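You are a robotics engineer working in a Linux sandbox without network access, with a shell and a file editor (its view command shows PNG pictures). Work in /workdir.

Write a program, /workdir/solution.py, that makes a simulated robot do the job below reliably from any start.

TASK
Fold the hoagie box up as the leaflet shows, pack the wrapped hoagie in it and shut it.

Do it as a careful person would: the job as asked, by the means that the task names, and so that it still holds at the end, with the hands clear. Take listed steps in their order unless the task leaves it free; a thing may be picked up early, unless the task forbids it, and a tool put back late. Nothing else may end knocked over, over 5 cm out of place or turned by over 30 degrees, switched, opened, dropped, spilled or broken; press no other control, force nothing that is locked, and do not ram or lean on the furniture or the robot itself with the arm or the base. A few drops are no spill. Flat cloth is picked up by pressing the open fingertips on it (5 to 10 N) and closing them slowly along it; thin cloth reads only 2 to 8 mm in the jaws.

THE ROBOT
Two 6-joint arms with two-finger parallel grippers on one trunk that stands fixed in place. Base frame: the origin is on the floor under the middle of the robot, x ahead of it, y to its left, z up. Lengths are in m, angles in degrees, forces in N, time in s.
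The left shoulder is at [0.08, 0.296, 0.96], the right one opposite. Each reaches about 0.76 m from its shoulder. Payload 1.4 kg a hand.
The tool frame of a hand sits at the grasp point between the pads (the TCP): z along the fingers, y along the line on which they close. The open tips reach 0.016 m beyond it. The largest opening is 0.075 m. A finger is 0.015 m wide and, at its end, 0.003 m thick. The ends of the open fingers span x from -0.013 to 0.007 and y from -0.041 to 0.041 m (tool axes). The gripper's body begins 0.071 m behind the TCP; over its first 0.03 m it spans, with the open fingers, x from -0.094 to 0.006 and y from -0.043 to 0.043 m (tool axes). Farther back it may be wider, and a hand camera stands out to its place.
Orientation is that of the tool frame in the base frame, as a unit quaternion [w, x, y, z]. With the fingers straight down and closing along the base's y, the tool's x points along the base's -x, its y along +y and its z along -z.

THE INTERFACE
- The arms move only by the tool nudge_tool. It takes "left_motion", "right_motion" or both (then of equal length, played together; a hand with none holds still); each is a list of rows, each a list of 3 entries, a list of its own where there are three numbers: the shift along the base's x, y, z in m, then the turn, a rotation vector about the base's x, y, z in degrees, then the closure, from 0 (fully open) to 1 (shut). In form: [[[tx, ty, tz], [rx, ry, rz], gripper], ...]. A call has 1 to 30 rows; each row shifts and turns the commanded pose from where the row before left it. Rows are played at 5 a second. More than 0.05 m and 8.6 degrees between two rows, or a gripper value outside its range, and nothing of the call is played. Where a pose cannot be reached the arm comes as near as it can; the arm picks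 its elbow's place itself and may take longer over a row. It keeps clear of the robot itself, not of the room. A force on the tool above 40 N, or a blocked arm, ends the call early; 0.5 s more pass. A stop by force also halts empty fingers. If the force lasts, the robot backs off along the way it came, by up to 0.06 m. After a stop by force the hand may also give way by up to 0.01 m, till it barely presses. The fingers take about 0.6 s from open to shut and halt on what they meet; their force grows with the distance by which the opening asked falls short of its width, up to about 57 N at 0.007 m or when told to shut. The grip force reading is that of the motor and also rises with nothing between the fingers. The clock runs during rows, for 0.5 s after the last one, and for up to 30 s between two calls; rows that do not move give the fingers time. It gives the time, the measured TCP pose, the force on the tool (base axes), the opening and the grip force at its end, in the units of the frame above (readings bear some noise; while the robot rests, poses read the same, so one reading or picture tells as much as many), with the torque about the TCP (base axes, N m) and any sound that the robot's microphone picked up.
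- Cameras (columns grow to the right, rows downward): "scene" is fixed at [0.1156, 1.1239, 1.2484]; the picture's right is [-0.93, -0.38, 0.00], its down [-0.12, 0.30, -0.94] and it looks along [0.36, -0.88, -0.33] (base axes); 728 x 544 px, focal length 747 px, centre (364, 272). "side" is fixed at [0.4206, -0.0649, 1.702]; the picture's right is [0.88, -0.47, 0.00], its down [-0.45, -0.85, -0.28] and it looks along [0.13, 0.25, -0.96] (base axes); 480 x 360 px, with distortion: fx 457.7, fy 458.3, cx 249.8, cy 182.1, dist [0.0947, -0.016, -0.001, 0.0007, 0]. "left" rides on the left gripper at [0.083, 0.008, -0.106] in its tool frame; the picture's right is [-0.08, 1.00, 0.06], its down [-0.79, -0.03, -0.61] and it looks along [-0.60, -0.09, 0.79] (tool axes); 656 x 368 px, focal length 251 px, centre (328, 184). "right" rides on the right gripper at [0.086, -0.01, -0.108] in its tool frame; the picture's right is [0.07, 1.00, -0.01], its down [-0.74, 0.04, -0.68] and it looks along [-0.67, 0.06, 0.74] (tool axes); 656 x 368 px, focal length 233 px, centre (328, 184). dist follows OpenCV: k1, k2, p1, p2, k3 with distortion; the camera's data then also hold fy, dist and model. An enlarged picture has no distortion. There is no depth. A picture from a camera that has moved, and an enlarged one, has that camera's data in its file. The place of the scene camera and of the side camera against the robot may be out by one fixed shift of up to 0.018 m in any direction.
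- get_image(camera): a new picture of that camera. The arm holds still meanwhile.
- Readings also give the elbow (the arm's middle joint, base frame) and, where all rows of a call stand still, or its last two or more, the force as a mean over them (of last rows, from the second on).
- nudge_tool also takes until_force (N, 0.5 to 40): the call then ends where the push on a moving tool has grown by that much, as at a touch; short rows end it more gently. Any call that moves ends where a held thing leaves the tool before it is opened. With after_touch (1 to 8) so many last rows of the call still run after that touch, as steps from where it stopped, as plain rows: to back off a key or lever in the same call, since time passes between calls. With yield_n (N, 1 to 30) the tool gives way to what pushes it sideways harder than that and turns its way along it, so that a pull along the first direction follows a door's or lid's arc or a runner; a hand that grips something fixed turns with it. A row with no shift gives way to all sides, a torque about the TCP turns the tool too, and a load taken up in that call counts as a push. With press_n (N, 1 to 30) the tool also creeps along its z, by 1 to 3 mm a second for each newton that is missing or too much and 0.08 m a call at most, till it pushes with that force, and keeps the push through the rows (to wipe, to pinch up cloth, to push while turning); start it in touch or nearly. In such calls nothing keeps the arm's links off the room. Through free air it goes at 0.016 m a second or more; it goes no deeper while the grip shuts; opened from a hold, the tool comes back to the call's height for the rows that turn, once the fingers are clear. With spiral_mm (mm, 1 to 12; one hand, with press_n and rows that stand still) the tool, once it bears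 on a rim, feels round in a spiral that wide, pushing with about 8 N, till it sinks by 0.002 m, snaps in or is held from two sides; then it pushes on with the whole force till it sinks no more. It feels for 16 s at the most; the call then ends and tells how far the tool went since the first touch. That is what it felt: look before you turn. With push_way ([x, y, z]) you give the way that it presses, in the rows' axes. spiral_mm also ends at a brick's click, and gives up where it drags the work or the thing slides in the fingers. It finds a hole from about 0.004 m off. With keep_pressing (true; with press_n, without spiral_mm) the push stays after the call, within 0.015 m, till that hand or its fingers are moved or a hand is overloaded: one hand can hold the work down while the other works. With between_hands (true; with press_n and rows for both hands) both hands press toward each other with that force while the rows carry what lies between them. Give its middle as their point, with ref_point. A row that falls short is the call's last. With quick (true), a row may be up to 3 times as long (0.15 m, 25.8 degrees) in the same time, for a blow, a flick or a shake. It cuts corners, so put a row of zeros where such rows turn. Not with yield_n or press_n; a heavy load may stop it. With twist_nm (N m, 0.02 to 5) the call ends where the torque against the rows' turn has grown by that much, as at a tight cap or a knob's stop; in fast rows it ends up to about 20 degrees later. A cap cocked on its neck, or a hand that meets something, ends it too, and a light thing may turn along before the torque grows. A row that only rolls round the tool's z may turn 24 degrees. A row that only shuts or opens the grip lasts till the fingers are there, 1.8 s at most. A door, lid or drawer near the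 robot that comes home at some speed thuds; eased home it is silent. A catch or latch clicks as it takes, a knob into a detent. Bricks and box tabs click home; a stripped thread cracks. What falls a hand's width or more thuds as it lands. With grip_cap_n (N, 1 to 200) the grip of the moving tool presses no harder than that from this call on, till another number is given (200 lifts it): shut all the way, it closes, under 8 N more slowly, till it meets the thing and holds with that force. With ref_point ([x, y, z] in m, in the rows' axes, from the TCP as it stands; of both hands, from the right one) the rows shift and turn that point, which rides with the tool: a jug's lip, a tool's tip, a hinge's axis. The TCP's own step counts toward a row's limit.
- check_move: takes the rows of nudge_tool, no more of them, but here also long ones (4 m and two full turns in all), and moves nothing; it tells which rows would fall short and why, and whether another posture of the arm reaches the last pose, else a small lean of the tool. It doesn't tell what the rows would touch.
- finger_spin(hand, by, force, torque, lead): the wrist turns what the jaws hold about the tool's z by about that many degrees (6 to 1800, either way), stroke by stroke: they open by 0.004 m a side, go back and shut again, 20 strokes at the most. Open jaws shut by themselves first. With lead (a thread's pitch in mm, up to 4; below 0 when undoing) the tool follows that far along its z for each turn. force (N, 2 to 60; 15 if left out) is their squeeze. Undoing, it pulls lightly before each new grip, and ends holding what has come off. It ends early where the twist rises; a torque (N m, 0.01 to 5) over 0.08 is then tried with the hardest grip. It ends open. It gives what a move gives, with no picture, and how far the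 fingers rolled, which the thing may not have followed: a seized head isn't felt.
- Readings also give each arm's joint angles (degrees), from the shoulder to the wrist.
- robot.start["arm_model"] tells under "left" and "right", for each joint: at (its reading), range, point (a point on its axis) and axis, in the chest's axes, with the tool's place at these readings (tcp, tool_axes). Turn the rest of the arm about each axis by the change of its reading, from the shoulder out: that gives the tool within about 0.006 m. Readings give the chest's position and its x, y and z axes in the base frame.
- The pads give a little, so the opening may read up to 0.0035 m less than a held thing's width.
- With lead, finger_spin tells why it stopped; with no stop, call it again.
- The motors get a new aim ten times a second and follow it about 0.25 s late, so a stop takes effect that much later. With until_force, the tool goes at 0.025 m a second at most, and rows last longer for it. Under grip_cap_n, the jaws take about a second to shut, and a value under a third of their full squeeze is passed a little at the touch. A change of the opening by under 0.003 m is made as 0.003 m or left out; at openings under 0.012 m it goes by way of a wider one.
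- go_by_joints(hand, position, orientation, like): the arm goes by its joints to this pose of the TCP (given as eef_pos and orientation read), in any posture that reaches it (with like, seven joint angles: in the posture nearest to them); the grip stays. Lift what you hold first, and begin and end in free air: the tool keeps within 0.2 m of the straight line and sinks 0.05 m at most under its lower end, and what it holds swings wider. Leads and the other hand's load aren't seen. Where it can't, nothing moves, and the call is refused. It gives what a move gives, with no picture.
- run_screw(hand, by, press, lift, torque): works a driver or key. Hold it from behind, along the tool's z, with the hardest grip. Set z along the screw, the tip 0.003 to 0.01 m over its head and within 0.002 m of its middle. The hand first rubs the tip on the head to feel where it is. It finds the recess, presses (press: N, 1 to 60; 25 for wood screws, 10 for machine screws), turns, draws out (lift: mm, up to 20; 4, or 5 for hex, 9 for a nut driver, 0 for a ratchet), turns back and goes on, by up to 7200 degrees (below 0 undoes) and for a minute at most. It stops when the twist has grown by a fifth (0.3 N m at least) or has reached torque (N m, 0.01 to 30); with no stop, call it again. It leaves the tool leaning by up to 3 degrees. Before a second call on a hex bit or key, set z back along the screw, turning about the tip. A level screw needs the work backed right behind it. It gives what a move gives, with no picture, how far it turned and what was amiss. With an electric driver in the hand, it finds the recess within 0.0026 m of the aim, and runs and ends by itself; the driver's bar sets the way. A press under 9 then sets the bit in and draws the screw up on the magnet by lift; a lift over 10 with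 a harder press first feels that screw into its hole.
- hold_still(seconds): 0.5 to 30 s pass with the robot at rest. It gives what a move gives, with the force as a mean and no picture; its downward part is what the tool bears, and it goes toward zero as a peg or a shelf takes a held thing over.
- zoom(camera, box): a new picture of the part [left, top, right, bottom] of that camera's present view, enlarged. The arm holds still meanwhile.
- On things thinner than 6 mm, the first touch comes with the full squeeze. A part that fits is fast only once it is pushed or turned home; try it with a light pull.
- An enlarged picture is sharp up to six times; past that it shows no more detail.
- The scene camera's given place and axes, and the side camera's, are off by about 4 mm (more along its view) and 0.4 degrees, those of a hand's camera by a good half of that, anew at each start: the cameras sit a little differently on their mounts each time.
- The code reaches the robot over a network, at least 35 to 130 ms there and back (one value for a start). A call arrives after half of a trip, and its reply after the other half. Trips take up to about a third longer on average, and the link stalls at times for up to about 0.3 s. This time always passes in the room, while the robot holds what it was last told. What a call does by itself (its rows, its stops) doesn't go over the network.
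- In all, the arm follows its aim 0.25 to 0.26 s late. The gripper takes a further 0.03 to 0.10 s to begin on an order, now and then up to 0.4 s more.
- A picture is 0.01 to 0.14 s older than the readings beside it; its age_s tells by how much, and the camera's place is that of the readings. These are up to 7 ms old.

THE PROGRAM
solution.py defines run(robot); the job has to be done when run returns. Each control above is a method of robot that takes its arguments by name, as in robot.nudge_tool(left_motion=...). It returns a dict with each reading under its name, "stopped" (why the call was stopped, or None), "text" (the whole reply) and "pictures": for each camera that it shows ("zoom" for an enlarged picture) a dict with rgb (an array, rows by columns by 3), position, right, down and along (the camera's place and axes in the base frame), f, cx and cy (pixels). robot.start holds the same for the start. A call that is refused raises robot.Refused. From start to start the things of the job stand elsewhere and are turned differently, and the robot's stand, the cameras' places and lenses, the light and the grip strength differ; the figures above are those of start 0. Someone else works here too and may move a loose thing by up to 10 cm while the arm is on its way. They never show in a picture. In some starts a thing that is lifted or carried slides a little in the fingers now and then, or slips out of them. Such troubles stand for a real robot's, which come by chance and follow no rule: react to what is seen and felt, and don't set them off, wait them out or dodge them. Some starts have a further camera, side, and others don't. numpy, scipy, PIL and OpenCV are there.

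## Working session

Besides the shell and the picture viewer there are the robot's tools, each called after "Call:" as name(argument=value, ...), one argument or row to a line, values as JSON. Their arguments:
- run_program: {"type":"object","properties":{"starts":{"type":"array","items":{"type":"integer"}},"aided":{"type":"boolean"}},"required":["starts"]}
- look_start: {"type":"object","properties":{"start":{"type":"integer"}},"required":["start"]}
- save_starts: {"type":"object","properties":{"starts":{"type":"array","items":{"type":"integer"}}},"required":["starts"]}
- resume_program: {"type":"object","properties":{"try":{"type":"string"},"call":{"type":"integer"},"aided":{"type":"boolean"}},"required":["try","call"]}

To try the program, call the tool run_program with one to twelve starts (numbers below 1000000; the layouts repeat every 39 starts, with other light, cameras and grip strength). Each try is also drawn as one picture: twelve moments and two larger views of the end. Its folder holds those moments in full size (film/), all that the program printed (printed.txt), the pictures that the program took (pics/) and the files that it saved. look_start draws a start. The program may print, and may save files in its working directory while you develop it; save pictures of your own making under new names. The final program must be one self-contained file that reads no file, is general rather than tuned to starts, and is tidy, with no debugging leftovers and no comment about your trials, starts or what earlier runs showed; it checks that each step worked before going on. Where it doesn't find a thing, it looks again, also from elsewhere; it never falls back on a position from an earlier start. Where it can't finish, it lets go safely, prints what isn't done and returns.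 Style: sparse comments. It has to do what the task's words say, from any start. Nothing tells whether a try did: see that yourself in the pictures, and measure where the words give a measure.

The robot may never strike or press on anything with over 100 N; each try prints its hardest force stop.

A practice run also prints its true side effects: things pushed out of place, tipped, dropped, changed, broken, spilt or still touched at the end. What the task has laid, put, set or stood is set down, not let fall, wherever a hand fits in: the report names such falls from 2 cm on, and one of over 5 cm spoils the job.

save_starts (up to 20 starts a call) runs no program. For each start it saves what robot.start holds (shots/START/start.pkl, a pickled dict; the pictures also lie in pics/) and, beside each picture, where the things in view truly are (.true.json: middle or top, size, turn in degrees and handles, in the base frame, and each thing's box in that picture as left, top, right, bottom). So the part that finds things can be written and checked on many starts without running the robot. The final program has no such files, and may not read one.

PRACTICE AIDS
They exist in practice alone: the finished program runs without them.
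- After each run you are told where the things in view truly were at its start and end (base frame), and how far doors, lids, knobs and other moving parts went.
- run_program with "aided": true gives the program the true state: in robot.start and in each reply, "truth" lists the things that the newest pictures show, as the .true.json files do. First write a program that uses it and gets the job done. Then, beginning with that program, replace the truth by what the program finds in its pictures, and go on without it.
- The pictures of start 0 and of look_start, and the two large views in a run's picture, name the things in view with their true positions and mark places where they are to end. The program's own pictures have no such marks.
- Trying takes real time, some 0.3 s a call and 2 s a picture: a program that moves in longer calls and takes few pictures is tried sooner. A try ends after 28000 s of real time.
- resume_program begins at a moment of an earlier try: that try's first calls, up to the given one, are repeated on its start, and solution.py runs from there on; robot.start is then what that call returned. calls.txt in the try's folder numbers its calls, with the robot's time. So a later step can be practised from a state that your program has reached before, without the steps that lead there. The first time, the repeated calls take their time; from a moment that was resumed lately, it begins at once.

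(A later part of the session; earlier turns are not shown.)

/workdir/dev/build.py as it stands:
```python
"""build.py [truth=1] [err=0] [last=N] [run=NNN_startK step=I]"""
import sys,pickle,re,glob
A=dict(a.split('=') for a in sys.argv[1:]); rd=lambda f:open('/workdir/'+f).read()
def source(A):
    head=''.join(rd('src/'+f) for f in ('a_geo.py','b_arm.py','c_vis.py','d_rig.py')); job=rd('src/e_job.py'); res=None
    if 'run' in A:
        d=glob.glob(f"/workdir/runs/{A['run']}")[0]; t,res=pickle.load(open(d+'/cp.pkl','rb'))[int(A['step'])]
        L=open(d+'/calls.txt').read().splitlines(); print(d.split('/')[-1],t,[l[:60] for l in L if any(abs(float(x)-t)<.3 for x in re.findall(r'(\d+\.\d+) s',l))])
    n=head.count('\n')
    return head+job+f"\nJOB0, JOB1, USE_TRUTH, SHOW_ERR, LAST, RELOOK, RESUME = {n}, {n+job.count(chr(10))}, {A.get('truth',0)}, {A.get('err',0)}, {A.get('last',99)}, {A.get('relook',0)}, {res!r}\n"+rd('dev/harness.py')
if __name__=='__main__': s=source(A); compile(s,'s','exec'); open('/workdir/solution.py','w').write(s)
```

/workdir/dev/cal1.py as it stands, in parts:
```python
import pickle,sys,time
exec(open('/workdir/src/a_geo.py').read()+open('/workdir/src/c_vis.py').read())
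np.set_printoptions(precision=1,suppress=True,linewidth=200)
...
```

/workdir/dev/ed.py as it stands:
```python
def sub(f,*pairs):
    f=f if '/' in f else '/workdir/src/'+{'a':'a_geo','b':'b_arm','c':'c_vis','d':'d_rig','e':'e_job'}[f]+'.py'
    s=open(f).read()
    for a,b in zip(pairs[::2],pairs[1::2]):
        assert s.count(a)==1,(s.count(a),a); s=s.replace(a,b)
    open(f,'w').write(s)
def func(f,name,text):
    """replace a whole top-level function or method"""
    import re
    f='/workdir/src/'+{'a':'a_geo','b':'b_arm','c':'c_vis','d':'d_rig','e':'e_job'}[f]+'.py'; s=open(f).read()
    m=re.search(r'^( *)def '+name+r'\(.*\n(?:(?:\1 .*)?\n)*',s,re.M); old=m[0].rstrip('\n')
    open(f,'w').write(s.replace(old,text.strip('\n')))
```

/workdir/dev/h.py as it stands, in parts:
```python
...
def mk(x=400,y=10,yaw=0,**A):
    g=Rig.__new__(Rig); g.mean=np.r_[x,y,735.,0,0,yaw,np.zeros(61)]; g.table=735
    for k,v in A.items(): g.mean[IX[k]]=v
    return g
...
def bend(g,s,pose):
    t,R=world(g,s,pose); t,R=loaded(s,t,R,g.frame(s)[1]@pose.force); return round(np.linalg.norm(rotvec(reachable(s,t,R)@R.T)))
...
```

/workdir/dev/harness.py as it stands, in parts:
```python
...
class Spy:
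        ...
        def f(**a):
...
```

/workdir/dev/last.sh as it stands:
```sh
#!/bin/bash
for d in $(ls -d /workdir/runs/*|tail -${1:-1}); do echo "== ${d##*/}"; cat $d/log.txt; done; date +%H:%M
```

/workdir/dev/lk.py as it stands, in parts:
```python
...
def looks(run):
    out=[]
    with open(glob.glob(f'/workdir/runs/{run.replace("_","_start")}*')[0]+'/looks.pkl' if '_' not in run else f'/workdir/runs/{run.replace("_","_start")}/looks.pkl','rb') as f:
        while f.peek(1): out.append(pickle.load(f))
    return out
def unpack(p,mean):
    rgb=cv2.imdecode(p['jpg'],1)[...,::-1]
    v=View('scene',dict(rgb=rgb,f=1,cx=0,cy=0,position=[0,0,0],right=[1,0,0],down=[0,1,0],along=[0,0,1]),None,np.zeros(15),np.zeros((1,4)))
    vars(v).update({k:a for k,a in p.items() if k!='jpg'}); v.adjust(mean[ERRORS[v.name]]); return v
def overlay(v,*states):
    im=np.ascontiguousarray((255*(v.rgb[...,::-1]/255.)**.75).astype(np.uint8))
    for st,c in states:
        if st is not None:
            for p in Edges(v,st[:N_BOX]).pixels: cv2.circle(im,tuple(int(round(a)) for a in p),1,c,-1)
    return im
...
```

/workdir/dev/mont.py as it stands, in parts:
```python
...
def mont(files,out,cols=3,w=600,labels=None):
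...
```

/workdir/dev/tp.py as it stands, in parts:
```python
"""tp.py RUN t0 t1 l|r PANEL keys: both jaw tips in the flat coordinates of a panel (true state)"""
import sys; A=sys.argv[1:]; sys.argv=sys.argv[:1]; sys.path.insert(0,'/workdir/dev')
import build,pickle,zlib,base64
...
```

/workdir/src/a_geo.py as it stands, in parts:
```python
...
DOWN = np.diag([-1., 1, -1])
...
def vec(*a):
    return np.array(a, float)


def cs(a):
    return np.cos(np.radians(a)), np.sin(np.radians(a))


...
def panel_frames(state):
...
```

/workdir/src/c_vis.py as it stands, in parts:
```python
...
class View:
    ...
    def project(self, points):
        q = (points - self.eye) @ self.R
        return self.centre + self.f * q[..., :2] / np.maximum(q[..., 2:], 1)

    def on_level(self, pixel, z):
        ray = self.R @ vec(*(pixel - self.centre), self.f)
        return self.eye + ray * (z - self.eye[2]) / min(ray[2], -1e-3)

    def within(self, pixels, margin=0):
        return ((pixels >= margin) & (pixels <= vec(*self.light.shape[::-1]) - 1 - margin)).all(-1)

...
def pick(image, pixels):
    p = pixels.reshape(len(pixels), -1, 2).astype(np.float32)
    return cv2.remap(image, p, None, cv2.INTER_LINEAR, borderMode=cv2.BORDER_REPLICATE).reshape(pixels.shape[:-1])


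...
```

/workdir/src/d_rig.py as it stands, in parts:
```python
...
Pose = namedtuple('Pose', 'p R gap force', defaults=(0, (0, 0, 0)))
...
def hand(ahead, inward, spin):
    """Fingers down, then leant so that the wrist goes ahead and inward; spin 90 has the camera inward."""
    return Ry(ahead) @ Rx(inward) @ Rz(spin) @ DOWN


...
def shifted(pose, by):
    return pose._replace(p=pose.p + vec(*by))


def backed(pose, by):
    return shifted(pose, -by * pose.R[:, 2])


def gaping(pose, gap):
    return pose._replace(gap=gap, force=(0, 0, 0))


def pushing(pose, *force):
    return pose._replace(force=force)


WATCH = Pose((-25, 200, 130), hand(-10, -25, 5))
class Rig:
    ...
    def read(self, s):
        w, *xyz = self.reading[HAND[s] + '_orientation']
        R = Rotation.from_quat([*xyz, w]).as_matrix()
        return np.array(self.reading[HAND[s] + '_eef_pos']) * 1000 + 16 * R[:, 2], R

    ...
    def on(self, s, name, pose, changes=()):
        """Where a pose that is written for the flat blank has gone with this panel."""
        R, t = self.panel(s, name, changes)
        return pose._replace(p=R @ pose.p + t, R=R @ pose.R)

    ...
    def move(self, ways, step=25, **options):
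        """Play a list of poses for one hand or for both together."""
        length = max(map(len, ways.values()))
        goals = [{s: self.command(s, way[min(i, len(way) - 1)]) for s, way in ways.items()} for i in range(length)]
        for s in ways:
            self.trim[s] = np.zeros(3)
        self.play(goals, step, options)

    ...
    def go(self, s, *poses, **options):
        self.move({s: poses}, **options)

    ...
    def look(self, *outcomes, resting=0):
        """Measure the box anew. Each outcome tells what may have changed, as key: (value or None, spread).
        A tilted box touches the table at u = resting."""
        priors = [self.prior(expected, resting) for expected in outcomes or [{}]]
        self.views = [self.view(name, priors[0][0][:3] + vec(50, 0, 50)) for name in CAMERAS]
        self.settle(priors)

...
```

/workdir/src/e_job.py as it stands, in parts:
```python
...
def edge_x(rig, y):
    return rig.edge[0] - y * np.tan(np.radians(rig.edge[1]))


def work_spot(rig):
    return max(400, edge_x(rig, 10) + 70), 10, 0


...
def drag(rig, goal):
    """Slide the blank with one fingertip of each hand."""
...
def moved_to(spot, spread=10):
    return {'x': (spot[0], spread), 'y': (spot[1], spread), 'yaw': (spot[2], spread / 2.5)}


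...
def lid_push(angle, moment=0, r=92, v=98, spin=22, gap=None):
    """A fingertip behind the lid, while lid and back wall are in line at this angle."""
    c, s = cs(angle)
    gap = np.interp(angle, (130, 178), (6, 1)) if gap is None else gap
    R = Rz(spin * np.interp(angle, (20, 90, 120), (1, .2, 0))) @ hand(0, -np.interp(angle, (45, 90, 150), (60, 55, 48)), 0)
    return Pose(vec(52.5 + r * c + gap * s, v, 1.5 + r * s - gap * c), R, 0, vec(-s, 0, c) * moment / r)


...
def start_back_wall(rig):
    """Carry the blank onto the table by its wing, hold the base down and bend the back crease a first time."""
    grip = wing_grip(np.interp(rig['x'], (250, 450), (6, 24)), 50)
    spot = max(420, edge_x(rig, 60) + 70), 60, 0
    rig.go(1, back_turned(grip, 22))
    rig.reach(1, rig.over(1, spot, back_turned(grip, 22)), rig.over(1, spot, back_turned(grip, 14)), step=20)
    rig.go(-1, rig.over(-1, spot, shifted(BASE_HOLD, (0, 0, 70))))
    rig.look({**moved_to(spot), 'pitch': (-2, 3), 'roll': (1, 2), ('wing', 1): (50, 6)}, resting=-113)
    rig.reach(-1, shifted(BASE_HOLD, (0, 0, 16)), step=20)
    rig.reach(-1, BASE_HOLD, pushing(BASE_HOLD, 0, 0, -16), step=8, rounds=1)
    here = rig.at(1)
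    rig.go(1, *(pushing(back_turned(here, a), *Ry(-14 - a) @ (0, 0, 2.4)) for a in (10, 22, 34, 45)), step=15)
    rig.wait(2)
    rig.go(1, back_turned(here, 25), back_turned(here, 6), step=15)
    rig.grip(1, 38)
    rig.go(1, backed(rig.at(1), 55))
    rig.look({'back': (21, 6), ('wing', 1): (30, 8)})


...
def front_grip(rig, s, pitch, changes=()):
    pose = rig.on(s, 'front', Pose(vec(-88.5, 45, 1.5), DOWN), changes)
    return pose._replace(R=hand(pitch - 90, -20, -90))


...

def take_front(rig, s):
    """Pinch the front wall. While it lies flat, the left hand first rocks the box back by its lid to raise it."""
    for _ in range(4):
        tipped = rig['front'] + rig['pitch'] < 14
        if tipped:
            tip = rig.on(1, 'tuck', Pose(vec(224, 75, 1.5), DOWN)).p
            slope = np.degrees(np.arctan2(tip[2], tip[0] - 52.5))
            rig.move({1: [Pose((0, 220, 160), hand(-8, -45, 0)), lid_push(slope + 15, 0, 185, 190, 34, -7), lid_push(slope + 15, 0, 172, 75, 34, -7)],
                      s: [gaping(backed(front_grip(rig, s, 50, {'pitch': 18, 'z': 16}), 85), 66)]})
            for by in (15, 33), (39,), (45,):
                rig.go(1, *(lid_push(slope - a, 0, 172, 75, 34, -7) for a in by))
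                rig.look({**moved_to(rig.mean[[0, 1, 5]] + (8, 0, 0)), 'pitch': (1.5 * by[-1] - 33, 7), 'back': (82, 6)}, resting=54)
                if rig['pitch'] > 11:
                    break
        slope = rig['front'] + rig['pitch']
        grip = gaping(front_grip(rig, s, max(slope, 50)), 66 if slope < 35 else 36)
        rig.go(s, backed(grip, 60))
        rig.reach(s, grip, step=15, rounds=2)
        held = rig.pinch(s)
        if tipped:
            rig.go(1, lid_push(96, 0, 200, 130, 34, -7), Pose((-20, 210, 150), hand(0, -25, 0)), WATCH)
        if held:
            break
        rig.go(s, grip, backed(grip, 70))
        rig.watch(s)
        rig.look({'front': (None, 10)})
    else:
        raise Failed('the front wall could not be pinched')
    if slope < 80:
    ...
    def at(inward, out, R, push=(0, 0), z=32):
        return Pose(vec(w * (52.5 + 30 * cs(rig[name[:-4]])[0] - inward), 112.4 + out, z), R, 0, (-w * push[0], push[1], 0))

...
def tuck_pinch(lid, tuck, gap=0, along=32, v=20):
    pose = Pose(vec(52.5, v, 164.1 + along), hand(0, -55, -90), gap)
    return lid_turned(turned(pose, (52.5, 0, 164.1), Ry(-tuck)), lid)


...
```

```bash
cd /workdir && dev/last.sh; python dev/tp.py 085_21 568 595 r T L,T,x,yaw
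```

```text
== 085_start21
[19] tucking the flap in
  #0 571s draw_lid:659 x=389 yaw=5 F=90 B=91 L=29 T=90 lfe=90 lbe=90 lw=95 lo=90 lt=80 li=99 rfe=90 rbe=90 rw=97 ro=90 rt=80 ri=99 ERR ro+9
  #1 574s tuck_in:676 T=113 ERR ro+8
  #2 578s tuck_in:680 L=68 T=119 ERR T-11
[20] pressing the lid shut
  #3 602s press_lid:696 x=385 L=92 T=88 ERR L-8
ALL DONE 602s
13:25
568 658 [246 52 -4] [172 51 0] L=26 T=73 x=389 yaw=5
569 658 [247 53 -4] [173 52 1] L=26 T=73 x=389 yaw=5
570 658 [244 51 -2] [179 50 33] L=29 T=90 x=389 yaw=5
571 658 [244 52 -2] [179 50 33] L=29 T=90 x=389 yaw=5
574 675 [243 52 -0] [218 51 35] L=30 T=111 x=389 yaw=5
578 679 [243 51 1] [227 50 33] L=68 T=119 x=389 yaw=5
582 691 [225 50 -13] [213 50 38] L=84 T=95 x=383 yaw=7
583 693 [209 50 -28] [210 48 42] L=91 T=88 x=384 yaw=7
```

```bash
cd /workdir && cat > /tmp/p.py <<'EOF'
import sys,re; sys.path.insert(0,'/workdir/dev')
from ed import *
sub('e','''def take_front(rig, s):
    """Pinch the front wall. While it lies flat, the left hand first rocks the box back by its lid to raise it."""
''','''def rock_back(rig):
    """Tip the box back by its lid with the left hand, so that the flat front wall comes off the table."""
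    def finger(angle, r, v=0):
        c, s = cs(angle)
        return Pose(vec(52.5 + r * c - 5 * s, v, r * s + 5 * c), hand(-25, -30, -90))

    if (abs(rig.mean[[0, 1, 5]] - bending_spot(rig)) > (25, 50, 12)).any():
        drag(rig, bending_spot(rig))
    tip = rig.on(1, 'tuck', Pose(vec(250, 0, 1.5), DOWN)).p
    slope = np.degrees(np.arctan2(tip[2], tip[0] - 52.5))
    rig.move({1: [finger(slope + 25, 220, 170), finger(slope + 12, 200)],
              -1: [gaping(backed(front_grip(rig, -1, 50, {'pitch': 18, 'z': 16}), 85), 66)]})
    for by in (0, 17, 33), (39,), (45,):
        rig.go(1, *(finger(slope - a, 200 - a / 3) for a in by), step=12)
        spot = rig.mean[[0, 1, 5]]
        rig.look({**moved_to(spot + (4, 0, 0)), 'pitch': (1.5 * by[-1] - 33, 7), 'back': (82, 6)},
                 {**moved_to(spot + (20 * len(by), 0, 0), 25), 'back': (84, 6)}, resting=54)
        if rig['pitch'] > 11 or rig['x'] > spot[0] + 45:
            break
    return rig['pitch'] > 9


def stop_rocking(rig):
    here = rig.at(1)
    rig.go(1, shifted(here, (-50, 0, 75)), here._replace(p=(20, 170, 230)), WATCH)


def take_front(rig, s):
''',
open('/workdir/src/e_job.py').read().split("        if tipped:\n            tip = ")[1].split("        slope = rig['front'] + rig['pitch']")[0].join(["        if tipped:\n            tip = ",""]),
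'''        if tipped and not rock_back(rig):
            stop_rocking(rig)
            rig.look()
            continue
''',
"            rig.go(1, lid_push(96, 0, 200, 130, 34, -7), Pose((-20, 210, 150), hand(0, -25, 0)), WATCH)","            stop_rocking(rig)",
"    spot = max(420, edge_x(rig, 60) + 70), 60, 0\n","    spot = bending_spot(rig)\n",
"def work_spot(rig):","def bending_spot(rig):\n    return max(420, edge_x(rig, 60) + 70), 60, 0\n\n\ndef work_spot(rig):")
EOF
python /tmp/p.py; python dev/build.py truth=1 err=1 run=079_start35 step=5; sed -n 1,32p runs/079_start35/log.txt | cut -c1-150
```

```text
079_start35 153.9 ['138 153.9 s nudge_tool']
[0] finding the box
  #0 8s survey:39 x=491 y=232 yaw=3
[1] moving the hoagie aside
  #9 hoagie [695 -82 -11] err [-3 -3 0 1]
  #10 hoagie [697 -76 -11] err [-1 3 0 1]
  #11 hoagie [664 -182 14] err [-0 -4 0 0]
[2] picking up the blank
  #14 67s drag:161 x=442 y=81
  #16 77s drag:161 x=435 y=65
  #17 85s take_blank:201 x=426 y=62 z=13 pit=-13 F=-3 ERR y+3
[3] bending the back wall
  #18 95s start_back_wall:242 x=436 z=4 pit=-3 yaw=-0 B=4 L=5 lw=49
  #19 110s start_back_wall:251 z=0 pit=0 F=1 B=20 L=-1 lw=27 ERR rw+7
[4] folding the back wall
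  #20 123s fold_back_wall:265 B=69 lw=30
  #21 149s fold_back_wall:275 B=95 L=-13 lbe=-42 lw=27 rbe=-42 ERR rbe-9
[5] folding the front wall
  #22 159s take_front:306 x=474 y=75 yaw=-15 B=82 lbe=-35 ERR x-8 yaw+4
  #23 161s take_front:306 x=525 y=81 yaw=-31 ERR x-25 y+4 z+15 pit+16 yaw+18 B-5
  #24 163s take_front:306 x=567 y=74 z=17 pit=13 yaw=-44 lbe=-32 ERR x-35 y-3 z+6 pit+12 yaw+19 B-10 lt+8 li+7
    SHORT take_front:311 right ow 6 (row 6: the arm would meet the other arm; short by 0.003 m and 1.0 degrees)
    SHORT take_front:312 right ow 1 (row 1: the arm would meet the other arm; short by 0.013 m and 2.0 degrees)
    STOP take_front:312 stopped (right hand): the arm was blocked; the commanded pose is now the me
  #25 176s take_front:320 x=579 z=0 pit=0 yaw=-47 rbe=-34
    SHORT take_front:302 left   20 (row 20: the arm would meet the other arm; short by 0.012 m and 3.0 degrees)
    SHORT take_front:305 left  ow 1 (row 1: the arm would meet the other arm; short by 0.021 m and 4.0 degrees)
    SHORT take_front:305 left  ow 1 (row 1: the arm would meet the other arm; short by 0.024 m and 5.0 degrees)
  #27 184s take_front:306  ERR z+13 pit+14 B+14
    SHORT take_front:305 left  ow 1 (row 1: the arm would meet the other arm; short by 0.024 m and 4.0 degrees)
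  #28 185s take_front:306  ERR z+33 pit+35 B+14
  #29 197s take_front:320  F?
    SHORT take_front:302 left   20 (row 20: the arm would meet the other arm; short by 0.007 m and 1.0 degrees)
```

Call:
resume_program(
  try="079_start35",
  call=138,
  aided=true,
)

```text
start 35: the program ran to its end; ended at 646 s after 385 calls; force stops 0; side effects: none; picture: runs/086_start35/film.png
truly, at the start (base frame, m): hoagie box middle [0.494, 0.232, 0.733], turned -87.0 degrees; wrapped hoagie middle [0.702, -0.079, 0.754], turned -12.0 degrees; hoagie box inside top [0.498, 0.232, 0.735], turned -87.0 degrees; hoagie box left front ear middle [0.405, 0.362, 0.733], turned to -0.0 degrees (shut 90.0, open 0.0); hoagie box front wall middle [0.412, 0.227, 0.733], turned to -0.0 degrees (shut 90.0, open 0.0); hoagie box left outer wall middle [0.486, 0.378, 0.733], turned to -0.0 degrees (shut 90.0, open 0.0); hoagie box left wall top middle [0.484, 0.412, 0.733], turned to 0.0 degrees (shut 90.0, open 0.0); hoagie box left inner wall middle [0.483, 0.445, 0.733], turned to 0.0 degrees (shut 90.0, open 0.0); hoagie box right front ear middle [0.42, 0.092, 0.733], turned to -0.0 degrees (shut 90.0, open 0.0); hoagie box left back ear middle [0.568, 0.371, 0.733], turned to 0.0 degrees (shut 90.0, open 0.0); hoagie box back wall middle [0.577, 0.236, 0.733], turned to -0.0 degrees (shut 90.0, open 0.0); hoagie box right outer wall middle [0.502, 0.085, 0.733], turned to 0.0 degrees (shut 90.0, open 0.0); hoagie box right wall top middle [0.504, 0.051, 0.733], turned to 0.0 degrees (shut 90.0, open 0.0); hoagie box left lid wing middle [0.652, 0.367, 0.733], turned to 0.0 degrees (shut 90.0, open 0.0); hoagie box right back ear middle [0.583, 0.101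, 0.733], turned to 0.0 degrees (shut 90.0, open 0.0); hoagie box lid middle [0.658, 0.24, 0.733], turned to -0.0 degrees (shut 90.0, open 0.0)
truly, at the end (base frame, m): hoagie box middle [0.504, 0.012, 0.733], turned -82.0 degrees; wrapped hoagie middle [0.502, 0.007, 0.757], turned 96.0 degrees; hoagie box inside top [0.508, 0.013, 0.735], turned -82.0 degrees; hoagie box left wall top middle [0.488, 0.124, 0.795], turned to 80.1 degrees (shut 90.0, open 0.0); hoagie box right wall top middle [0.52, -0.099, 0.795], turned to 80.3 degrees (shut 90.0, open 0.0); hoagie box left outer wall middle [0.487, 0.127, 0.764], turned to 89.6 degrees (shut 90.0, open 0.0); hoagie box left inner wall middle [0.488, 0.12, 0.765], turned to 99.1 degrees (shut 90.0, open 0.0); hoagie box left front ear middle [0.458, 0.119, 0.763], turned to 89.5 degrees (shut 90.0, open 0.0); hoagie box right outer wall middle [0.521, -0.103, 0.764], turned to 89.6 degrees (shut 90.0, open 0.0); hoagie box right front ear middle [0.491, -0.104, 0.763], turned to 89.5 degrees (shut 90.0, open 0.0); hoagie box left lid wing middle [0.49, 0.113, 0.77], turned to 97.5 degrees (shut 90.0, open 0.0); hoagie box left back ear middle [0.516, 0.128, 0.762], turned to 89.5 degrees (shut 90.0, open 0.0); hoagie box right inner wall middle [0.52, -0.096, 0.765], turned to 98.9 degrees (shut 90.0, open 0.0); hoagie box right lid wing middle [0.52, -0.089, 0.77], turned to 96.4 degrees (shut 90.0, open 0.0); hoagie box right back ear middle [0.549, -0.095, 0.762], turned to 89.5 degrees (shut 90.0, open 0.0); hoagie box lid middle [0.504, 0.012, 0.792], turned to 91.5 degrees (shut 90.0, open 0.0)
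truly, parts that move: hoagie box left front ear turns from 90 (shut) to 0 (open) degrees: -0 at the start, -0 to 146.9 on the way, 89.5 at the end; hoagie box front wall turns from 90 (shut) to 0 (open) degrees: -0 at the start, -7.5 to 108.2 on the way, 89.3 at the end; hoagie box left outer wall turns from 90 (shut) to 0 (open) degrees: -0 at the start, -5.7 to 90.4 on the way, 89.6 at the end; hoagie box left wall top turns from 90 (shut) to 0 (open) degrees: 0 at the start, -1.5 to 95.1 on the way, 80.1 at the end; hoagie box left inner wall turns from 90 (shut) to 0 (open) degrees: 0 at the start, 0 to 106.7 on the way, 99.1 at the end; hoagie box right front ear turns from 90 (shut) to 0 (open) degrees: -0 at the start, -0 to 144.1 on the way, 89.5 at the end; hoagie box left back ear turns from 90 (shut) to 0 (open) degrees: 0 at the start, -75.2 to 141 on the way, 89.5 at the end; hoagie box back wall turns from 90 (shut) to 0 (open) degrees: -0 at the start, -0.8 to 160.1 on the way, 91.1 at the end
```

```bash
cd /workdir && dev/last.sh | cut -c1-140
```

```text
== 086_start35
[5] folding the front wall
  #0 162s rock_back:314 x=443 y=63 z=24 pit=18 B=82 L=-14 lbe=-38 lw=27 rbe=-39 ERR z-7
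  #1 174s take_front:351 x=454 y=67 z=0 pit=-0 F=88 B=91 rbe=-34
  #2 180s take_front:360 x=445 y=9
[6] folding the left back ear
  #3 198s flatten_wing:426 B=93 lw=-3 ERR L+5
  #4 201s fold_back_ear:552 F=108 B=85
  #5 222s fold_ear:402 B=82 lbe=80
  #6 224s fold_back_ear:558 F=90 ERR y-3
[7] changing hands
  #7 232s leave_front:371 x=451 F=63
  #8 241s take_front:351 F=91
[8] folding the right back ear
  #10 245s fold_back_ear:552 F=106
  #11 266s fold_ear:402 B=79 rbe=86
  #12 268s fold_back_ear:558 F=89
[9] folding the right front ear
  #13 287s fold_ear:402 rfe=81
[10] changing hands
  #14 295s leave_front:371 F=64
  #15 304s take_front:351 F=92
  #16 306s take_front:363 F=89
[11] folding the left front ear
  #17 325s fold_ear:402 lfe=81
[12] folding the left side wall
  #18 328s start_side_wall:453 x=454 y=-1 z=16 roll=4 pit=8 F=84 ro=4
  #19 343s start_side_wall:466 y=2 z=0 roll=0 pit=-0 F=88 lo=38 li=5 ro=1 ERR y-3 lt+9
  #20 352s right_back_wall:479 B=93 L=-11 lw=3 lo=33 ERR y-3
    STOP lock_side_wall:513 stopped in row 3 (left hand): the held thing left the tool; the commanded p
    HEARD lock_side_wall:516 click, click
  #21 378s lock_side_wall:519 lfe=90 lbe=90 lo=90 lt=80 li=99
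[13] changing hands
  #23 389s leave_front:371 x=457
[14] folding the right side wall
  #26 401s start_side_wall:453 x=453 y=7 z=17 roll=-5 pit=3
  #27 417s start_side_wall:466 x=450 y=3 z=0 roll=-0 pit=-0 ro=36 ri=4
    STOP lock_side_wall:513 stopped in row 2 (right hand): the held thing left the tool; the commanded 
  #28 441s lock_side_wall:519 rfe=90 rbe=90 ro=90 rt=79 ri=100 ERR ro-10 rt-10
    HEARD lock_side_wall:526 click, click
[15] letting go of the box
[16] packing the hoagie
  #31 hoagie [663 -181 15] err [-1 -2 -0 1]
  #32 hoagie [670 -181 15] err [6 -2 -0 1]
  #33 492s pack:582 B=89 L=-16
[17] folding the wings
  #34 514s fold_wing:610 L=-5 lw=69
  #35 533s fold_wing:610 yaw=3 lw=164 rw=70
  #36 549s fold_wings:629 L=-12 lw=98 rw=97
[18] folding the tuck flap
  #37 567s fold_tuck:650 x=477 L=8 T=26 ERR x-22 F-4 B-8 T+8
  #38 582s fold_tuck:650 x=505 y=7 T=30 ERR x-21 B+4 L-12 T+5
  #39 598s fold_tuck:650 x=514 y=12 L=4 T=38
[19] tucking the flap in
  #40 613s draw_lid:683 x=508 B=91 L=30 T=110 ERR x+3 y+4
  #41 616s tuck_in:700 T=116 ERR y+4 T-6
  #42 621s tuck_in:704 L=70 ERR y+3 L-4 T-6
[20] pressing the lid shut
  #43 646s press_lid:720 x=500 yaw=8 L=92 T=89 ERR L-8 T+8
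ALL DONE 646s
13:50
```

```bash
cd /workdir && cat src/c_vis.py
```

```text
# ---------------------------------------------------------------- seeing
# A camera's errors: six joint angles, a shift of its foot, a shift and a turn on its mount.

CAMERAS = ('left', 'right', 'scene')
ERRORS = {name: slice(N_BOX + 15 * i, N_BOX + 15 * i + 15) for i, name in enumerate(CAMERAS)}
HAND_SPREAD = vec(1.5, 1.5, 1.5, 3, 3, 3, 10, 10, 10, 2, 2, 2, .25, .25, .25)
FIXED_SPREAD = vec(*[.01] * 6, 10, 10, 10, 4, 4, 6, .4, .4, .4)
HAND_PLAY = vec(.12, .12, .12, .3, .3, .3, .5, .5, .5, *[.01] * 6)
FIXED_PLAY = vec(*[.01] * 6, .7, .7, .7, *[.01] * 6)


class View:
    """One picture, its camera and the spheres that stand for the arms in it."""

    def __init__(self, name, picture, read_poses, errors, spheres):
        self.name, self.rgb = name, np.asarray(picture['rgb'])
        self.f, self.centre = picture['f'], vec(picture['cx'], picture['cy']) - .5
        light = np.log(cv2.GaussianBlur(self.rgb.astype(np.float32), (0, 0), .9) + 6)
        self.warm = light[..., 0] - light[..., 2]
        self.red = light[..., 0] - light[..., 1]
        self.light = light.mean(-1)
        eye = np.array(picture['position']) * 1000
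        axes = Rotation.from_matrix(np.array([picture[k] for k in ('right', 'down', 'along')]).T).as_matrix()
        self.side = {'left': 1, 'right': -1}.get(name, 0)
        self.carrier = tip, R = read_poses[self.side] if self.side else (eye, axes)
        self.mount = (eye - tip) @ R, R.T @ axes
        self.adjust(errors)
        self.spheres, self.radii = (spheres[:, :3] - self.eye) @ self.R, spheres[:, 3]

    def adjust(self, errors):
        """Place the camera, and note how each of its errors would move it further."""
        tip, R = bent(self.side, *self.carrier, errors[:6]) if self.side else self.carrier
        eye = tip + R @ (self.mount[0] + errors[9:12])
        self.eye, self.R = eye + errors[6:9], R @ rot(errors[12:]) @ self.mount[1]
        self.sway = np.zeros((15, 6))
        self.sway[6:9, :3], self.sway[9:12, :3], self.sway[12:, 3:] = np.eye(3), R.T, R.T / 57.3
        if self.side:
            points, axes = arm_axes(self.side, tip, R)
            self.sway[:6] = np.c_[np.cross(axes, eye - points), axes] / 57.3

    def project(self, points):
        q = (points - self.eye) @ self.R
        return self.centre + self.f * q[..., :2] / np.maximum(q[..., 2:], 1)

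    def on_level(self, pixel, z):
        ray = self.R @ vec(*(pixel - self.centre), self.f)
        return self.eye + ray * (z - self.eye[2]) / min(ray[2], -1e-3)

    def within(self, pixels, margin=0):
        return ((pixels >= margin) & (pixels <= vec(*self.light.shape[::-1]) - 1 - margin)).all(-1)

    def shows(self, points):
        ray = (points - self.eye) @ self.R
        outside = (self.spheres ** 2).sum(1) - self.radii ** 2
        along = unit(ray) @ self.spheres.T
        near = np.clip(along, 0, np.linalg.norm(ray, axis=-1, keepdims=True))
        hidden = ((outside > 0) & (outside - 2 * near * along + near ** 2 < 0)).any(-1)
        return ~hidden & self.within(self.project(points), 4)


def pick(image, pixels):
    p = pixels.reshape(len(pixels), -1, 2).astype(np.float32)
    return cv2.remap(image, p, None, cv2.INTER_LINEAR, borderMode=cv2.BORDER_REPLICATE).reshape(pixels.shape[:-1])


class Edges:
    """The marks on the outlines of the panels that a view should show."""

    def __init__(self, view, state, whole=False):
        self.view, self.state, self.frames = view, state, (frames := panel_frames(state))
        eye, R = view.eye, frames[0][MARK_PANEL]
        at = place(frames, MARK_PANEL, MARK_POINT)
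        out, face = np.einsum('nij,nj->ni', R, MARK_OUT), R[:, :, 2]
        along = np.cross(face, out)
        across = unit(np.cross(along, at - eye))
        across *= np.where((across * out).sum(1) < 0, -1, 1)[:, None]
        every = np.arange(len(at))
        met, beyond = cast(frames, eye, at), cast(frames, eye, at + 4 * across)
        met[MARK_PANEL, every] = beyond[MARK_PANEL, every] = np.inf
        other, rim = beyond.argmin(0), np.isinf(beyond.min(0))
        normal = frames[0][other][:, :, 2]
        flush = ~rim & (abs((normal * face).sum(1)) > .9) & (abs(((at - frames[1][other]) * normal).sum(1) - 1.5) < 5)
        keep = ((met.min(0) > 1 - 2.5 / np.linalg.norm(at - eye, axis=1)) & ~flush & (whole or view.shows(at))
                & (np.linalg.norm(np.cross(along, unit(at - eye)), axis=1) > .25))
        self.panel, self.rim, self.outward = MARK_PANEL[keep], rim[keep], across[keep]
        self.at = (at + 1.5 * np.sign((across * face).sum(1))[:, None] * face)[keep]
        self.pixels = view.project(self.at)
        step = view.project(self.at + along[keep]) - self.pixels
        self.along, self.weight = unit(step), np.minimum(np.linalg.norm(step, axis=1) * 1.4, 1)
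        self.across = self.along[:, ::-1] * [1, -1]
        scale = ((view.project(self.at + self.outward) - self.pixels) * self.across).sum(1)
        self.across, self.scale = self.across * np.sign(scale)[:, None], abs(scale)

    def slopes(self):
        """How the marks move across their edges, in pixels, with the box's state and the camera's errors."""
        (R, t), g = self.frames, self.outward * self.scale[:, None]
        axes = np.vstack([R[0, :, 0], Rz(self.state[5])[:, 1], UP, np.einsum('kij,kj->ki', R, CREASE_AXIS)[1:]])
        pivots = np.vstack([t[[0, 0, 0]], place(self.frames, slice(None), CREASE_POINT)[1:]])
        turns = (np.cross(self.at, g) @ axes.T - g @ np.cross(axes, pivots).T) / 57.3
        turns[:, 3:] *= CARRIED[self.panel]
        return np.c_[g, turns], -np.c_[g, np.cross(self.at - self.view.eye, g)] @ self.view.sway.T

    def search(self, reach):
        """How far across each mark the picture's edge lies, and how sure that is."""
        n = int(2.5 * np.max(reach)) + 3
        d = np.arange(-n, n + 1.)
        grid = (self.pixels[:, None, None] + d[:, None, None] * self.across[:, None, None]
                + vec(-2, 0, 2)[:, None] * self.along[:, None, None])
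        warm, light = (np.gradient(pick(im, grid).mean(-1), axis=1) for im in (self.view.warm, self.view.light))
        edge = np.where(self.rim[:, None], np.maximum(-warm, 0) / .06, abs(light) / .035)
        before, after = np.roll(edge, 1, 1), np.roll(edge, -1, 1)
        spot = d + np.clip((before - after) / (2 * np.minimum(before - 2 * edge + after, -1e-6)), -.5, .5)
        pull = ((edge >= before) & (edge > after)) * edge ** 4 / (1 + edge ** 4)
        pull *= np.exp(-.5 * (spot / reach[:, None]) ** 2)
        return (pull * spot).sum(1) / (pull.sum(1) + 1e-9), pull.max(1)


def fit(views, mean, cov, start):
    """Draw the box and the cameras onto the edges in the views: new mean, covariance and each view's agreement."""
    n = len(mean)
    cov = block_diag(cov, *(np.diag((HAND_PLAY if v.side else FIXED_PLAY) ** 2) for v in views))
    prior, (mean, x) = np.linalg.inv(cov), (np.r_[a, np.zeros(len(cov) - n)] for a in (mean, start))
    for share in (1, 1, .7, .5, .35, .25, .15, .08, 0, 0):
        H, g, agreement = prior.copy(), prior @ (mean - x), np.zeros((len(views), 2))
        for i, view in enumerate(views):
            own = slice(n + 15 * i, n + 15 * i + 15)
            view.adjust(x[ERRORS[view.name]] + x[own])
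            edges = Edges(view, x[:N_BOX])
            if len(edges.at):
                box, camera = edges.slopes()
                J, ix = np.c_[box, camera, camera], np.r_[:N_BOX, ERRORS[view.name], own]
                spread = np.sqrt(((J @ cov[np.ix_(ix, ix)]) * J).sum(1))
                reach = np.hypot(share * np.minimum(spread, 16 * np.maximum(edges.scale, 1)), np.hypot(1.2, edges.scale))
                offset, sure = edges.search(reach)
                weight = sure * edges.weight / reach ** 2
                H[np.ix_(ix, ix)] += J.T @ (J * weight[:, None])
                g[ix] += J.T @ (weight * offset)
                agreement[i] = sure @ edges.weight, edges.weight.sum()
        x = x + np.linalg.solve(H, g)
    return x[:n], np.linalg.inv(H)[:n, :n], agreement


def sweep(view, state, span, turn):
    """The place on the table at which the box's outline best divides the view into card and not card."""
    edges = Edges(view, state, whole=True)
    at, out = edges.at[edges.rim][::2] - state[:3], edges.outward[edges.rim][::2]
    if len(at) < 10:
        return state, 0
    out = out * (3 / np.minimum(edges.scale[edges.rim][::2], .4))[:, None]
    warm, steps, best = cv2.GaussianBlur(view.warm, (0, 0), 2), np.arange(-span, span + 1, 7.), (state, 0)
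    shifts = np.stack(np.meshgrid(steps, steps, 0), -1).reshape(-1, 1, 3) + state[:3]
    for yaw in np.arange(-turn, turn + 1, 3):
        inner, outer = (view.project(shifts + (at + k * out) @ Rz(yaw).T) for k in (-1, 1))
        score = (np.clip((pick(warm, inner) - pick(warm, outer)) / .3, -1, 1) * view.within(inner)).mean(1)
        if score.max() > best[1]:
            best = np.r_[shifts[score.argmax(), 0], state[3:5], state[5] + yaw, state[6:]], score.max()
    return best


def table_edge(views, state):
    """The table's front edge, as its x at y = 0 and its turn."""
    xs, ys = np.arange(120, 480.), np.arange(-300, 600., 8)
    grid = np.stack(np.meshgrid(xs, ys, state[2]), -1)[:, :, 0]
    votes = np.zeros(grid.shape[:2])
    for view in views:
        coarse = grid[:, 2::4].reshape(-1, 3)
        bare = view.shows(coarse) & np.isinf(cast(panel_frames(state), view.eye, coarse).min(0))
        bare = cv2.erode(bare.reshape(len(ys), -1).astype(np.uint8), np.ones((3, 7))).repeat(4, 1)
        colour = np.stack([pick(im, view.project(grid)) for im in (view.light, view.warm)])
        across, inside = (np.linalg.norm(np.roll(colour, a, 2) - np.roll(colour, b, 2), axis=0)
                          for a, b in ((-1, 1), (-5, -16)))
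        votes += bare * across / (across + .2) / (1 + (inside / .08) ** 2)
    lines = [(x, turn) for x in np.arange(150, 440.) for turn in np.arange(-15, 15, .25)]
    x, turn = np.array(lines).T[..., None]
    columns = np.clip(np.round(x - ys * np.tan(np.radians(turn)) - xs[0]), 0, len(xs) - 20).astype(int)
    score = (votes[np.arange(len(ys)), columns] * (columns > 0)).sum(1)
    return lines[score.argmax()] if score.max() > 5 else None


def wrapper_points():
    x, a = (g.ravel() for g in np.meshgrid(np.linspace(-78, 78, 27), np.arange(0, 360, 20)))
    c, s = cs(a + x * 7)
    return np.c_[x, 27 * np.sign(c) * abs(c) ** .7, 22 * np.sign(s) * abs(s) ** .7], np.c_[0 * x, c, s]


WRAPPER, WRAPPER_OUT = wrapper_points()


def find_hoagie(views, box, z, loose=False):
    """Middle and turn of the hoagie, from its red check. It lies at height z, or anywhere near it if loose."""
    frames, masks, seeds = panel_frames(box), [], []
    table = np.stack(np.meshgrid(np.arange(350, 750, 20), np.arange(-350, 450, 20), z - 22), -1).reshape(-1, 3)
    views = [v for v in views if v.within(v.project(table)).sum() > 20]
    for view in views:
        cell = int(np.clip(14 * view.f / np.linalg.norm(view.eye - vec(550, -100, z)), 5, 25)) | 1
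        square = np.ones((cell, cell), np.uint8)
        swing = cv2.morphologyEx(view.light, cv2.MORPH_CLOSE, square) - cv2.morphologyEx(view.light, cv2.MORPH_OPEN, square)
        grey = np.percentile(pick(view.red, view.project(table[view.within(view.project(table))])), 35)
        mask = (swing > .1) & (cv2.morphologyEx(view.red, cv2.MORPH_CLOSE, square) > grey + .12)
        mask = cv2.morphologyEx(mask.astype(np.uint8), cv2.MORPH_OPEN, square)
        masks.append(cv2.GaussianBlur(mask.astype(np.float32), (0, 0), cell / 5) - .45)
        seeds += [view.on_level(c, z) for c in cv2.connectedComponentsWithStats(mask)[3][1:]]

    def misfit(pose):
        R, total = Rz(pose[2]), 0
        points = WRAPPER @ R.T + vec(*pose[:2], pose[3] if loose else z)
        for view, mask in zip(views, masks):
            facing = np.maximum((unit(view.eye - points) * (WRAPPER_OUT @ R.T)).sum(1), 0)
            seen = view.shows(points) & (cast(frames, view.eye, points).min(0) > 1)
            total += (facing * seen) @ pick(mask, view.project(points)) / facing.sum()
        return -total

    seeds = [vec(*p[:2], yaw, z) for p in seeds if 150 < p[0] < 900 and abs(p[1]) < 550 for yaw in range(0, 180, 30)]
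    if not seeds:
        return None
    best = min(seeds, key=misfit)[:3 + loose]
    for size in (15, 5):
        simplex = best + np.vstack([0 * best, size * np.eye(len(best))])
        best = minimize(misfit, best, method='Nelder-Mead', options={'initial_simplex': simplex, 'xatol': .3, 'fatol': 1}).x
    return (vec(*best[:2], best[3] if loose else z), best[2]) if misfit(best) < -.15 else None
```

```bash
cd /workdir && python dev/tp.py 086_35 552 568 r T L,T,x,yaw; cat > /tmp/t.py <<'EOF'
import sys; sys.path.insert(0,'/workdir/dev')
from h import *
for x in (385,450):
    g=mk(x); print([bend(g,-1,pushing(tuck_pinch(-7,a,v=5),0,0,-7)) for a in (0,35,60,82,90)])
EOF
python /tmp/t.py; cat runs/079_start38/log.txt; python dev/lk.py 079_38 9 10 11 cams=01 w=520
```

```text
554 642 [282 -79 25] [297 -79 -25] L=-12 T=0 x=449 yaw=3
555 643 [246 -23 26] [255 -23 -25] L=-12 T=0 x=449 yaw=3
556 643 [241 -20 24] [250 -20 -27] L=-12 T=0 x=449 yaw=3
557 644 [242 -20 0] L=-12 T=9 x=450 yaw=4
560 645 [240 -24 0] L=24 T=51 x=487 yaw=3
564 647 [240 -23 0] L=11 T=27 x=477 yaw=1
565 648 [245 -21 20] [247 -20 -10] L=8 T=26 x=477 yaw=1
567 649 [279 -69 19] [281 -68 -11] L=8 T=26 x=477 yaw=1
[0, 0, 0, 0, 0]
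[0, 0, 0, 0, 0]
[0] finding the box
  #0 8s survey:39 x=340 y=120 yaw=-17
[1] moving the hoagie aside
  #9 hoagie [495 -165 -9] err [-5 -3 -0 -0]
  #10 hoagie [518 -164 -9] err [18 -2 -0 0]
  #11 hoagie [849 -357 115] err [349 -195 -0 -56]
FAILED [1] the hoagie is out of reach 38s
```

View /workdir/view/m.png

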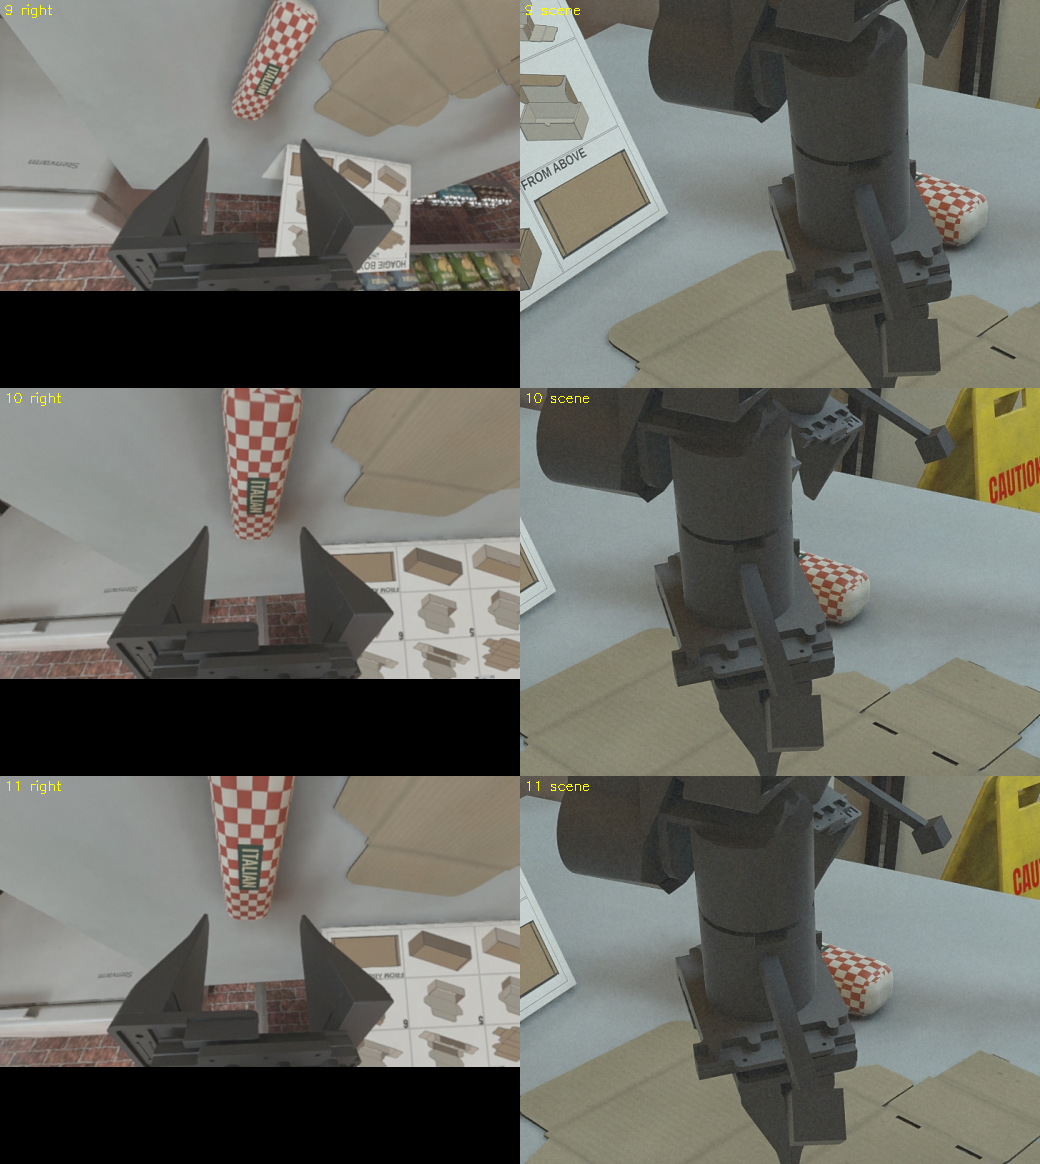

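```bash
cd /workdir && cat > /tmp/p.py <<'EOF'
import sys,re; sys.path.insert(0,'/workdir/dev')
from ed import *
s=open('/workdir/src/c_vis.py').read()
old=s[s.index('def find_hoagie'):s.index('    def misfit')]
sub('c',old,'''def chequered(view, z, table):
    """Where the view shows red and white checks of the size that the wrapper's have at height z."""
    grey, light = (np.percentile(pick(im, table[view.within(table)]), 35) for im in (view.red, view.light))
    rows, columns = np.indices(view.red.shape)
    sink = -np.dstack([columns - view.centre[0], rows - view.centre[1], 0 * rows + view.f]) @ view.R[2]
    check, mask = 15 * sink / max(view.eye[2] - z, 60), np.zeros(rows.shape, np.uint8)
    for cell in (7, 11, 17, 25, 37):
        square = np.ones((cell, cell), np.uint8)
        red, pale, white = (cv2.morphologyEx(im, op, square) for im, op in (
            (view.red, cv2.MORPH_CLOSE), (view.red, cv2.MORPH_OPEN), (view.light, cv2.MORPH_CLOSE)))
        found = (red > grey + .22) & (red > pale + .12) & (white > light - .25)
        mask |= cv2.morphologyEx(found.astype(np.uint8), cv2.MORPH_OPEN, square) & (cell < 2.2 * check)
    return mask


def find_hoagie(views, box, z, loose=False):
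    """Middle and turn of the hoagie. It lies at height z, or anywhere near it if loose."""
    frames, masks, seeds = panel_frames(box), [], []
    table = np.stack(np.meshgrid(np.arange(350, 750, 20), np.arange(-350, 450, 20), box[2]), -1).reshape(-1, 3)
    views = [v for v in views if v.within(v.project(table)).sum() > 20]
    for view in views:
        mask = chequered(view, z + 22, view.project(table))
        masks.append(cv2.GaussianBlur(mask.astype(np.float32), (0, 0), 3) - .45)
        seeds += [view.on_level(c, z) for c in cv2.connectedComponentsWithStats(mask)[3][1:]]

''')
EOF
python /tmp/p.py; cat > dev/ht.py <<'EOF'
"""ht.py [first run]: hoagie errors over the recorded looks"""
import sys; A=sys.argv[1:]; sys.argv=sys.argv[:1]; sys.path.insert(0,'/workdir/dev')
from lk import *
import time
for d in sorted(glob.glob('/workdir/runs/*/looks.pkl')):
    run=d.split('/')[-2].replace('_start','_'); o=[]
    if A and run<A[0]: continue
    for i,r in enumerate(looks(run)):
        if r['kind']=='hoagie' and r['truth'] is not None:
            V=[unpack(p,r['mean']) for p in r['views']]; t=r['truth']; t0=time.time(); f=find_hoagie(V,r['box'],r['z'],*r['extra'])
            o.append(f"{i}:"+('None' if f is None else str(np.r_[f[0]-t[:3],(f[1]-t[5]+90)%180-90][[0,1,2,3] if any(r['extra']) else [0,1,3]])))
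    if o: print(run,*o,'%.1fs'%(time.time()-t0))
EOF
python dev/ht.py
```

```text
071_10 9:[-1 -2 -0] 10:[-2 0 -1] 11:[-3 -0 -0] 0.2s
072_10 9:[-1 -2 -1] 10:[7 0 -2] 11:[-4 -0 0] 12:[-1 0 1] 0.2s
072_29 9:[-1 -7 -0] 10:[2 -2 -1] 11:[2 -3 -0] 0.2s
074_10 9:[-1 -2 -1] 10:[-3 2 -1] 11:[-1 0 -0] 0.2s
074_29 9:[-1 -5 -1] 10:[2 -1 -1] 11:[3 -1 -0] 0.2s
078_10 5:[-6 -2 -1] 6:[-5 -3 -0] 0.2s
079_21 9:[-1 1 0] 10:[-2 1 0] 11:[-5 -6 1] 54:[-4 -0 1] 55:[-4 -4 1] 0.2s
079_35 9:[-2 -3 1] 10:[-1 1 0] 11:[7 -18 13] 0.3s
079_38 9:[-4 -1 1] 10:[-5 2 1] 11:[-3 -2 0] 0.3s
079_8 9:[-4 -2 -1] 10:[-2 -2 0] 11:[-5 -5 -1] 0.2s
086_35 31:[-0 -4 0] 32:[3 -3 0] 0.2s
```

```bash
cd /workdir && cat > dev/hv.py <<'EOF'
"""hv.py RUN n RUN n ..: hoagie masks"""
import sys; A=sys.argv[1:]; sys.argv=sys.argv[:1]; sys.path.insert(0,'/workdir/dev')
from lk import *
ims=[]
for run,n in zip(A[::2],A[1::2]):
    r=looks(run)[int(n)]
    table=np.stack(np.meshgrid(np.arange(350,750,20),np.arange(-350,450,20),r['box'][2]),-1).reshape(-1,3)
    for p in r['views']:
        v=unpack(p,r['mean']); m=chequered(v,r['z']+22,v.project(table)); im=overlay(v)
        cv2.drawContours(im,cv2.findContours(m,cv2.RETR_LIST,cv2.CHAIN_APPROX_NONE)[0],-1,(255,0,0),2); ims.append(im)
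mont(ims,'/workdir/view/m.png',2,420,['']*len(ims))
EOF
python dev/hv.py 079_35 11 072_10 10
```

```text
(no output)
```

View /workdir/view/m.png

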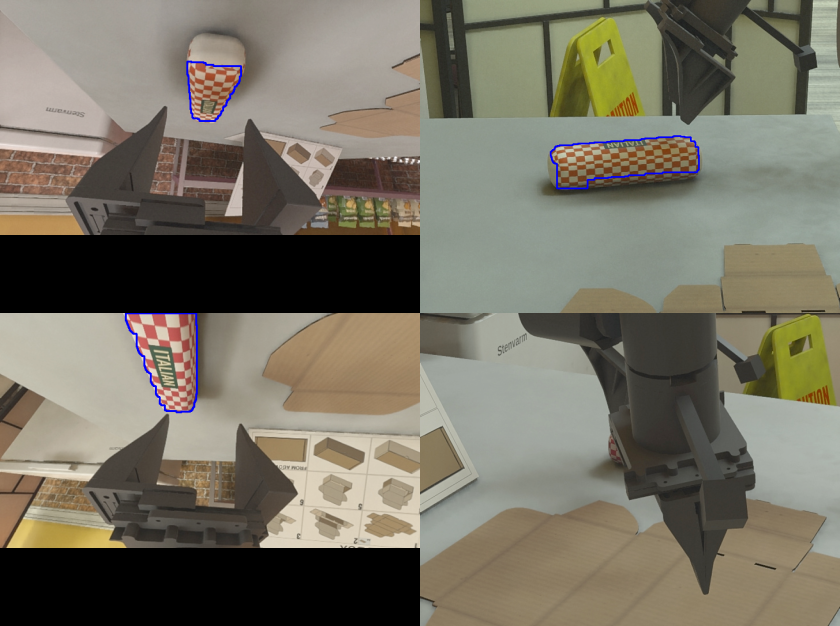

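```bash
cd /workdir && cat > /tmp/p.py <<'EOF'
import sys,re; sys.path.insert(0,'/workdir/dev')
from ed import *
sub('c',"light - .25","light - .55","for size in (15, 5):","for size in (15, -10, 5):","range(0, 180, 30)","range(0, 180, 20)")
EOF
python /tmp/p.py; python dev/ht.py
```

```text
071_10 9:[-1 -2 -1] 10:[-2 0 -1] 11:[-3 -1 -0] 0.3s
072_10 9:[-0 -2 -1] 10:[7 0 -2] 11:[-4 -0 0] 12:[-1 0 1] 0.3s
072_29 9:[-1 -6 -1] 10:[0 -2 -0] 11:[3 -3 0] 0.3s
074_10 9:[-1 -2 -1] 10:[-3 2 -1] 11:[-1 0 -0] 0.3s
074_29 9:[-0 -5 -1] 10:[2 -0 -1] 11:[2 -2 -0] 0.3s
078_10 5:[-6 -2 -1] 6:[-5 -3 -0] 0.3s
079_21 9:[-1 1 0] 10:[-2 1 0] 11:[-5 -6 1] 54:[-4 -0 1] 55:[-4 -4 1] 0.3s
079_35 9:[-2 -3 1] 10:[-2 1 1] 11:[-1 -5 1] 0.3s
079_38 9:[-5 -1 1] 10:[-5 1 1] 11:[-3 -2 0] 0.3s
079_8 9:[-4 -2 -1] 10:[-2 -2 0] 11:[-7 -6 -1] 0.3s
086_35 31:[-0 -4 0] 32:[3 -3 0] 0.3s
```

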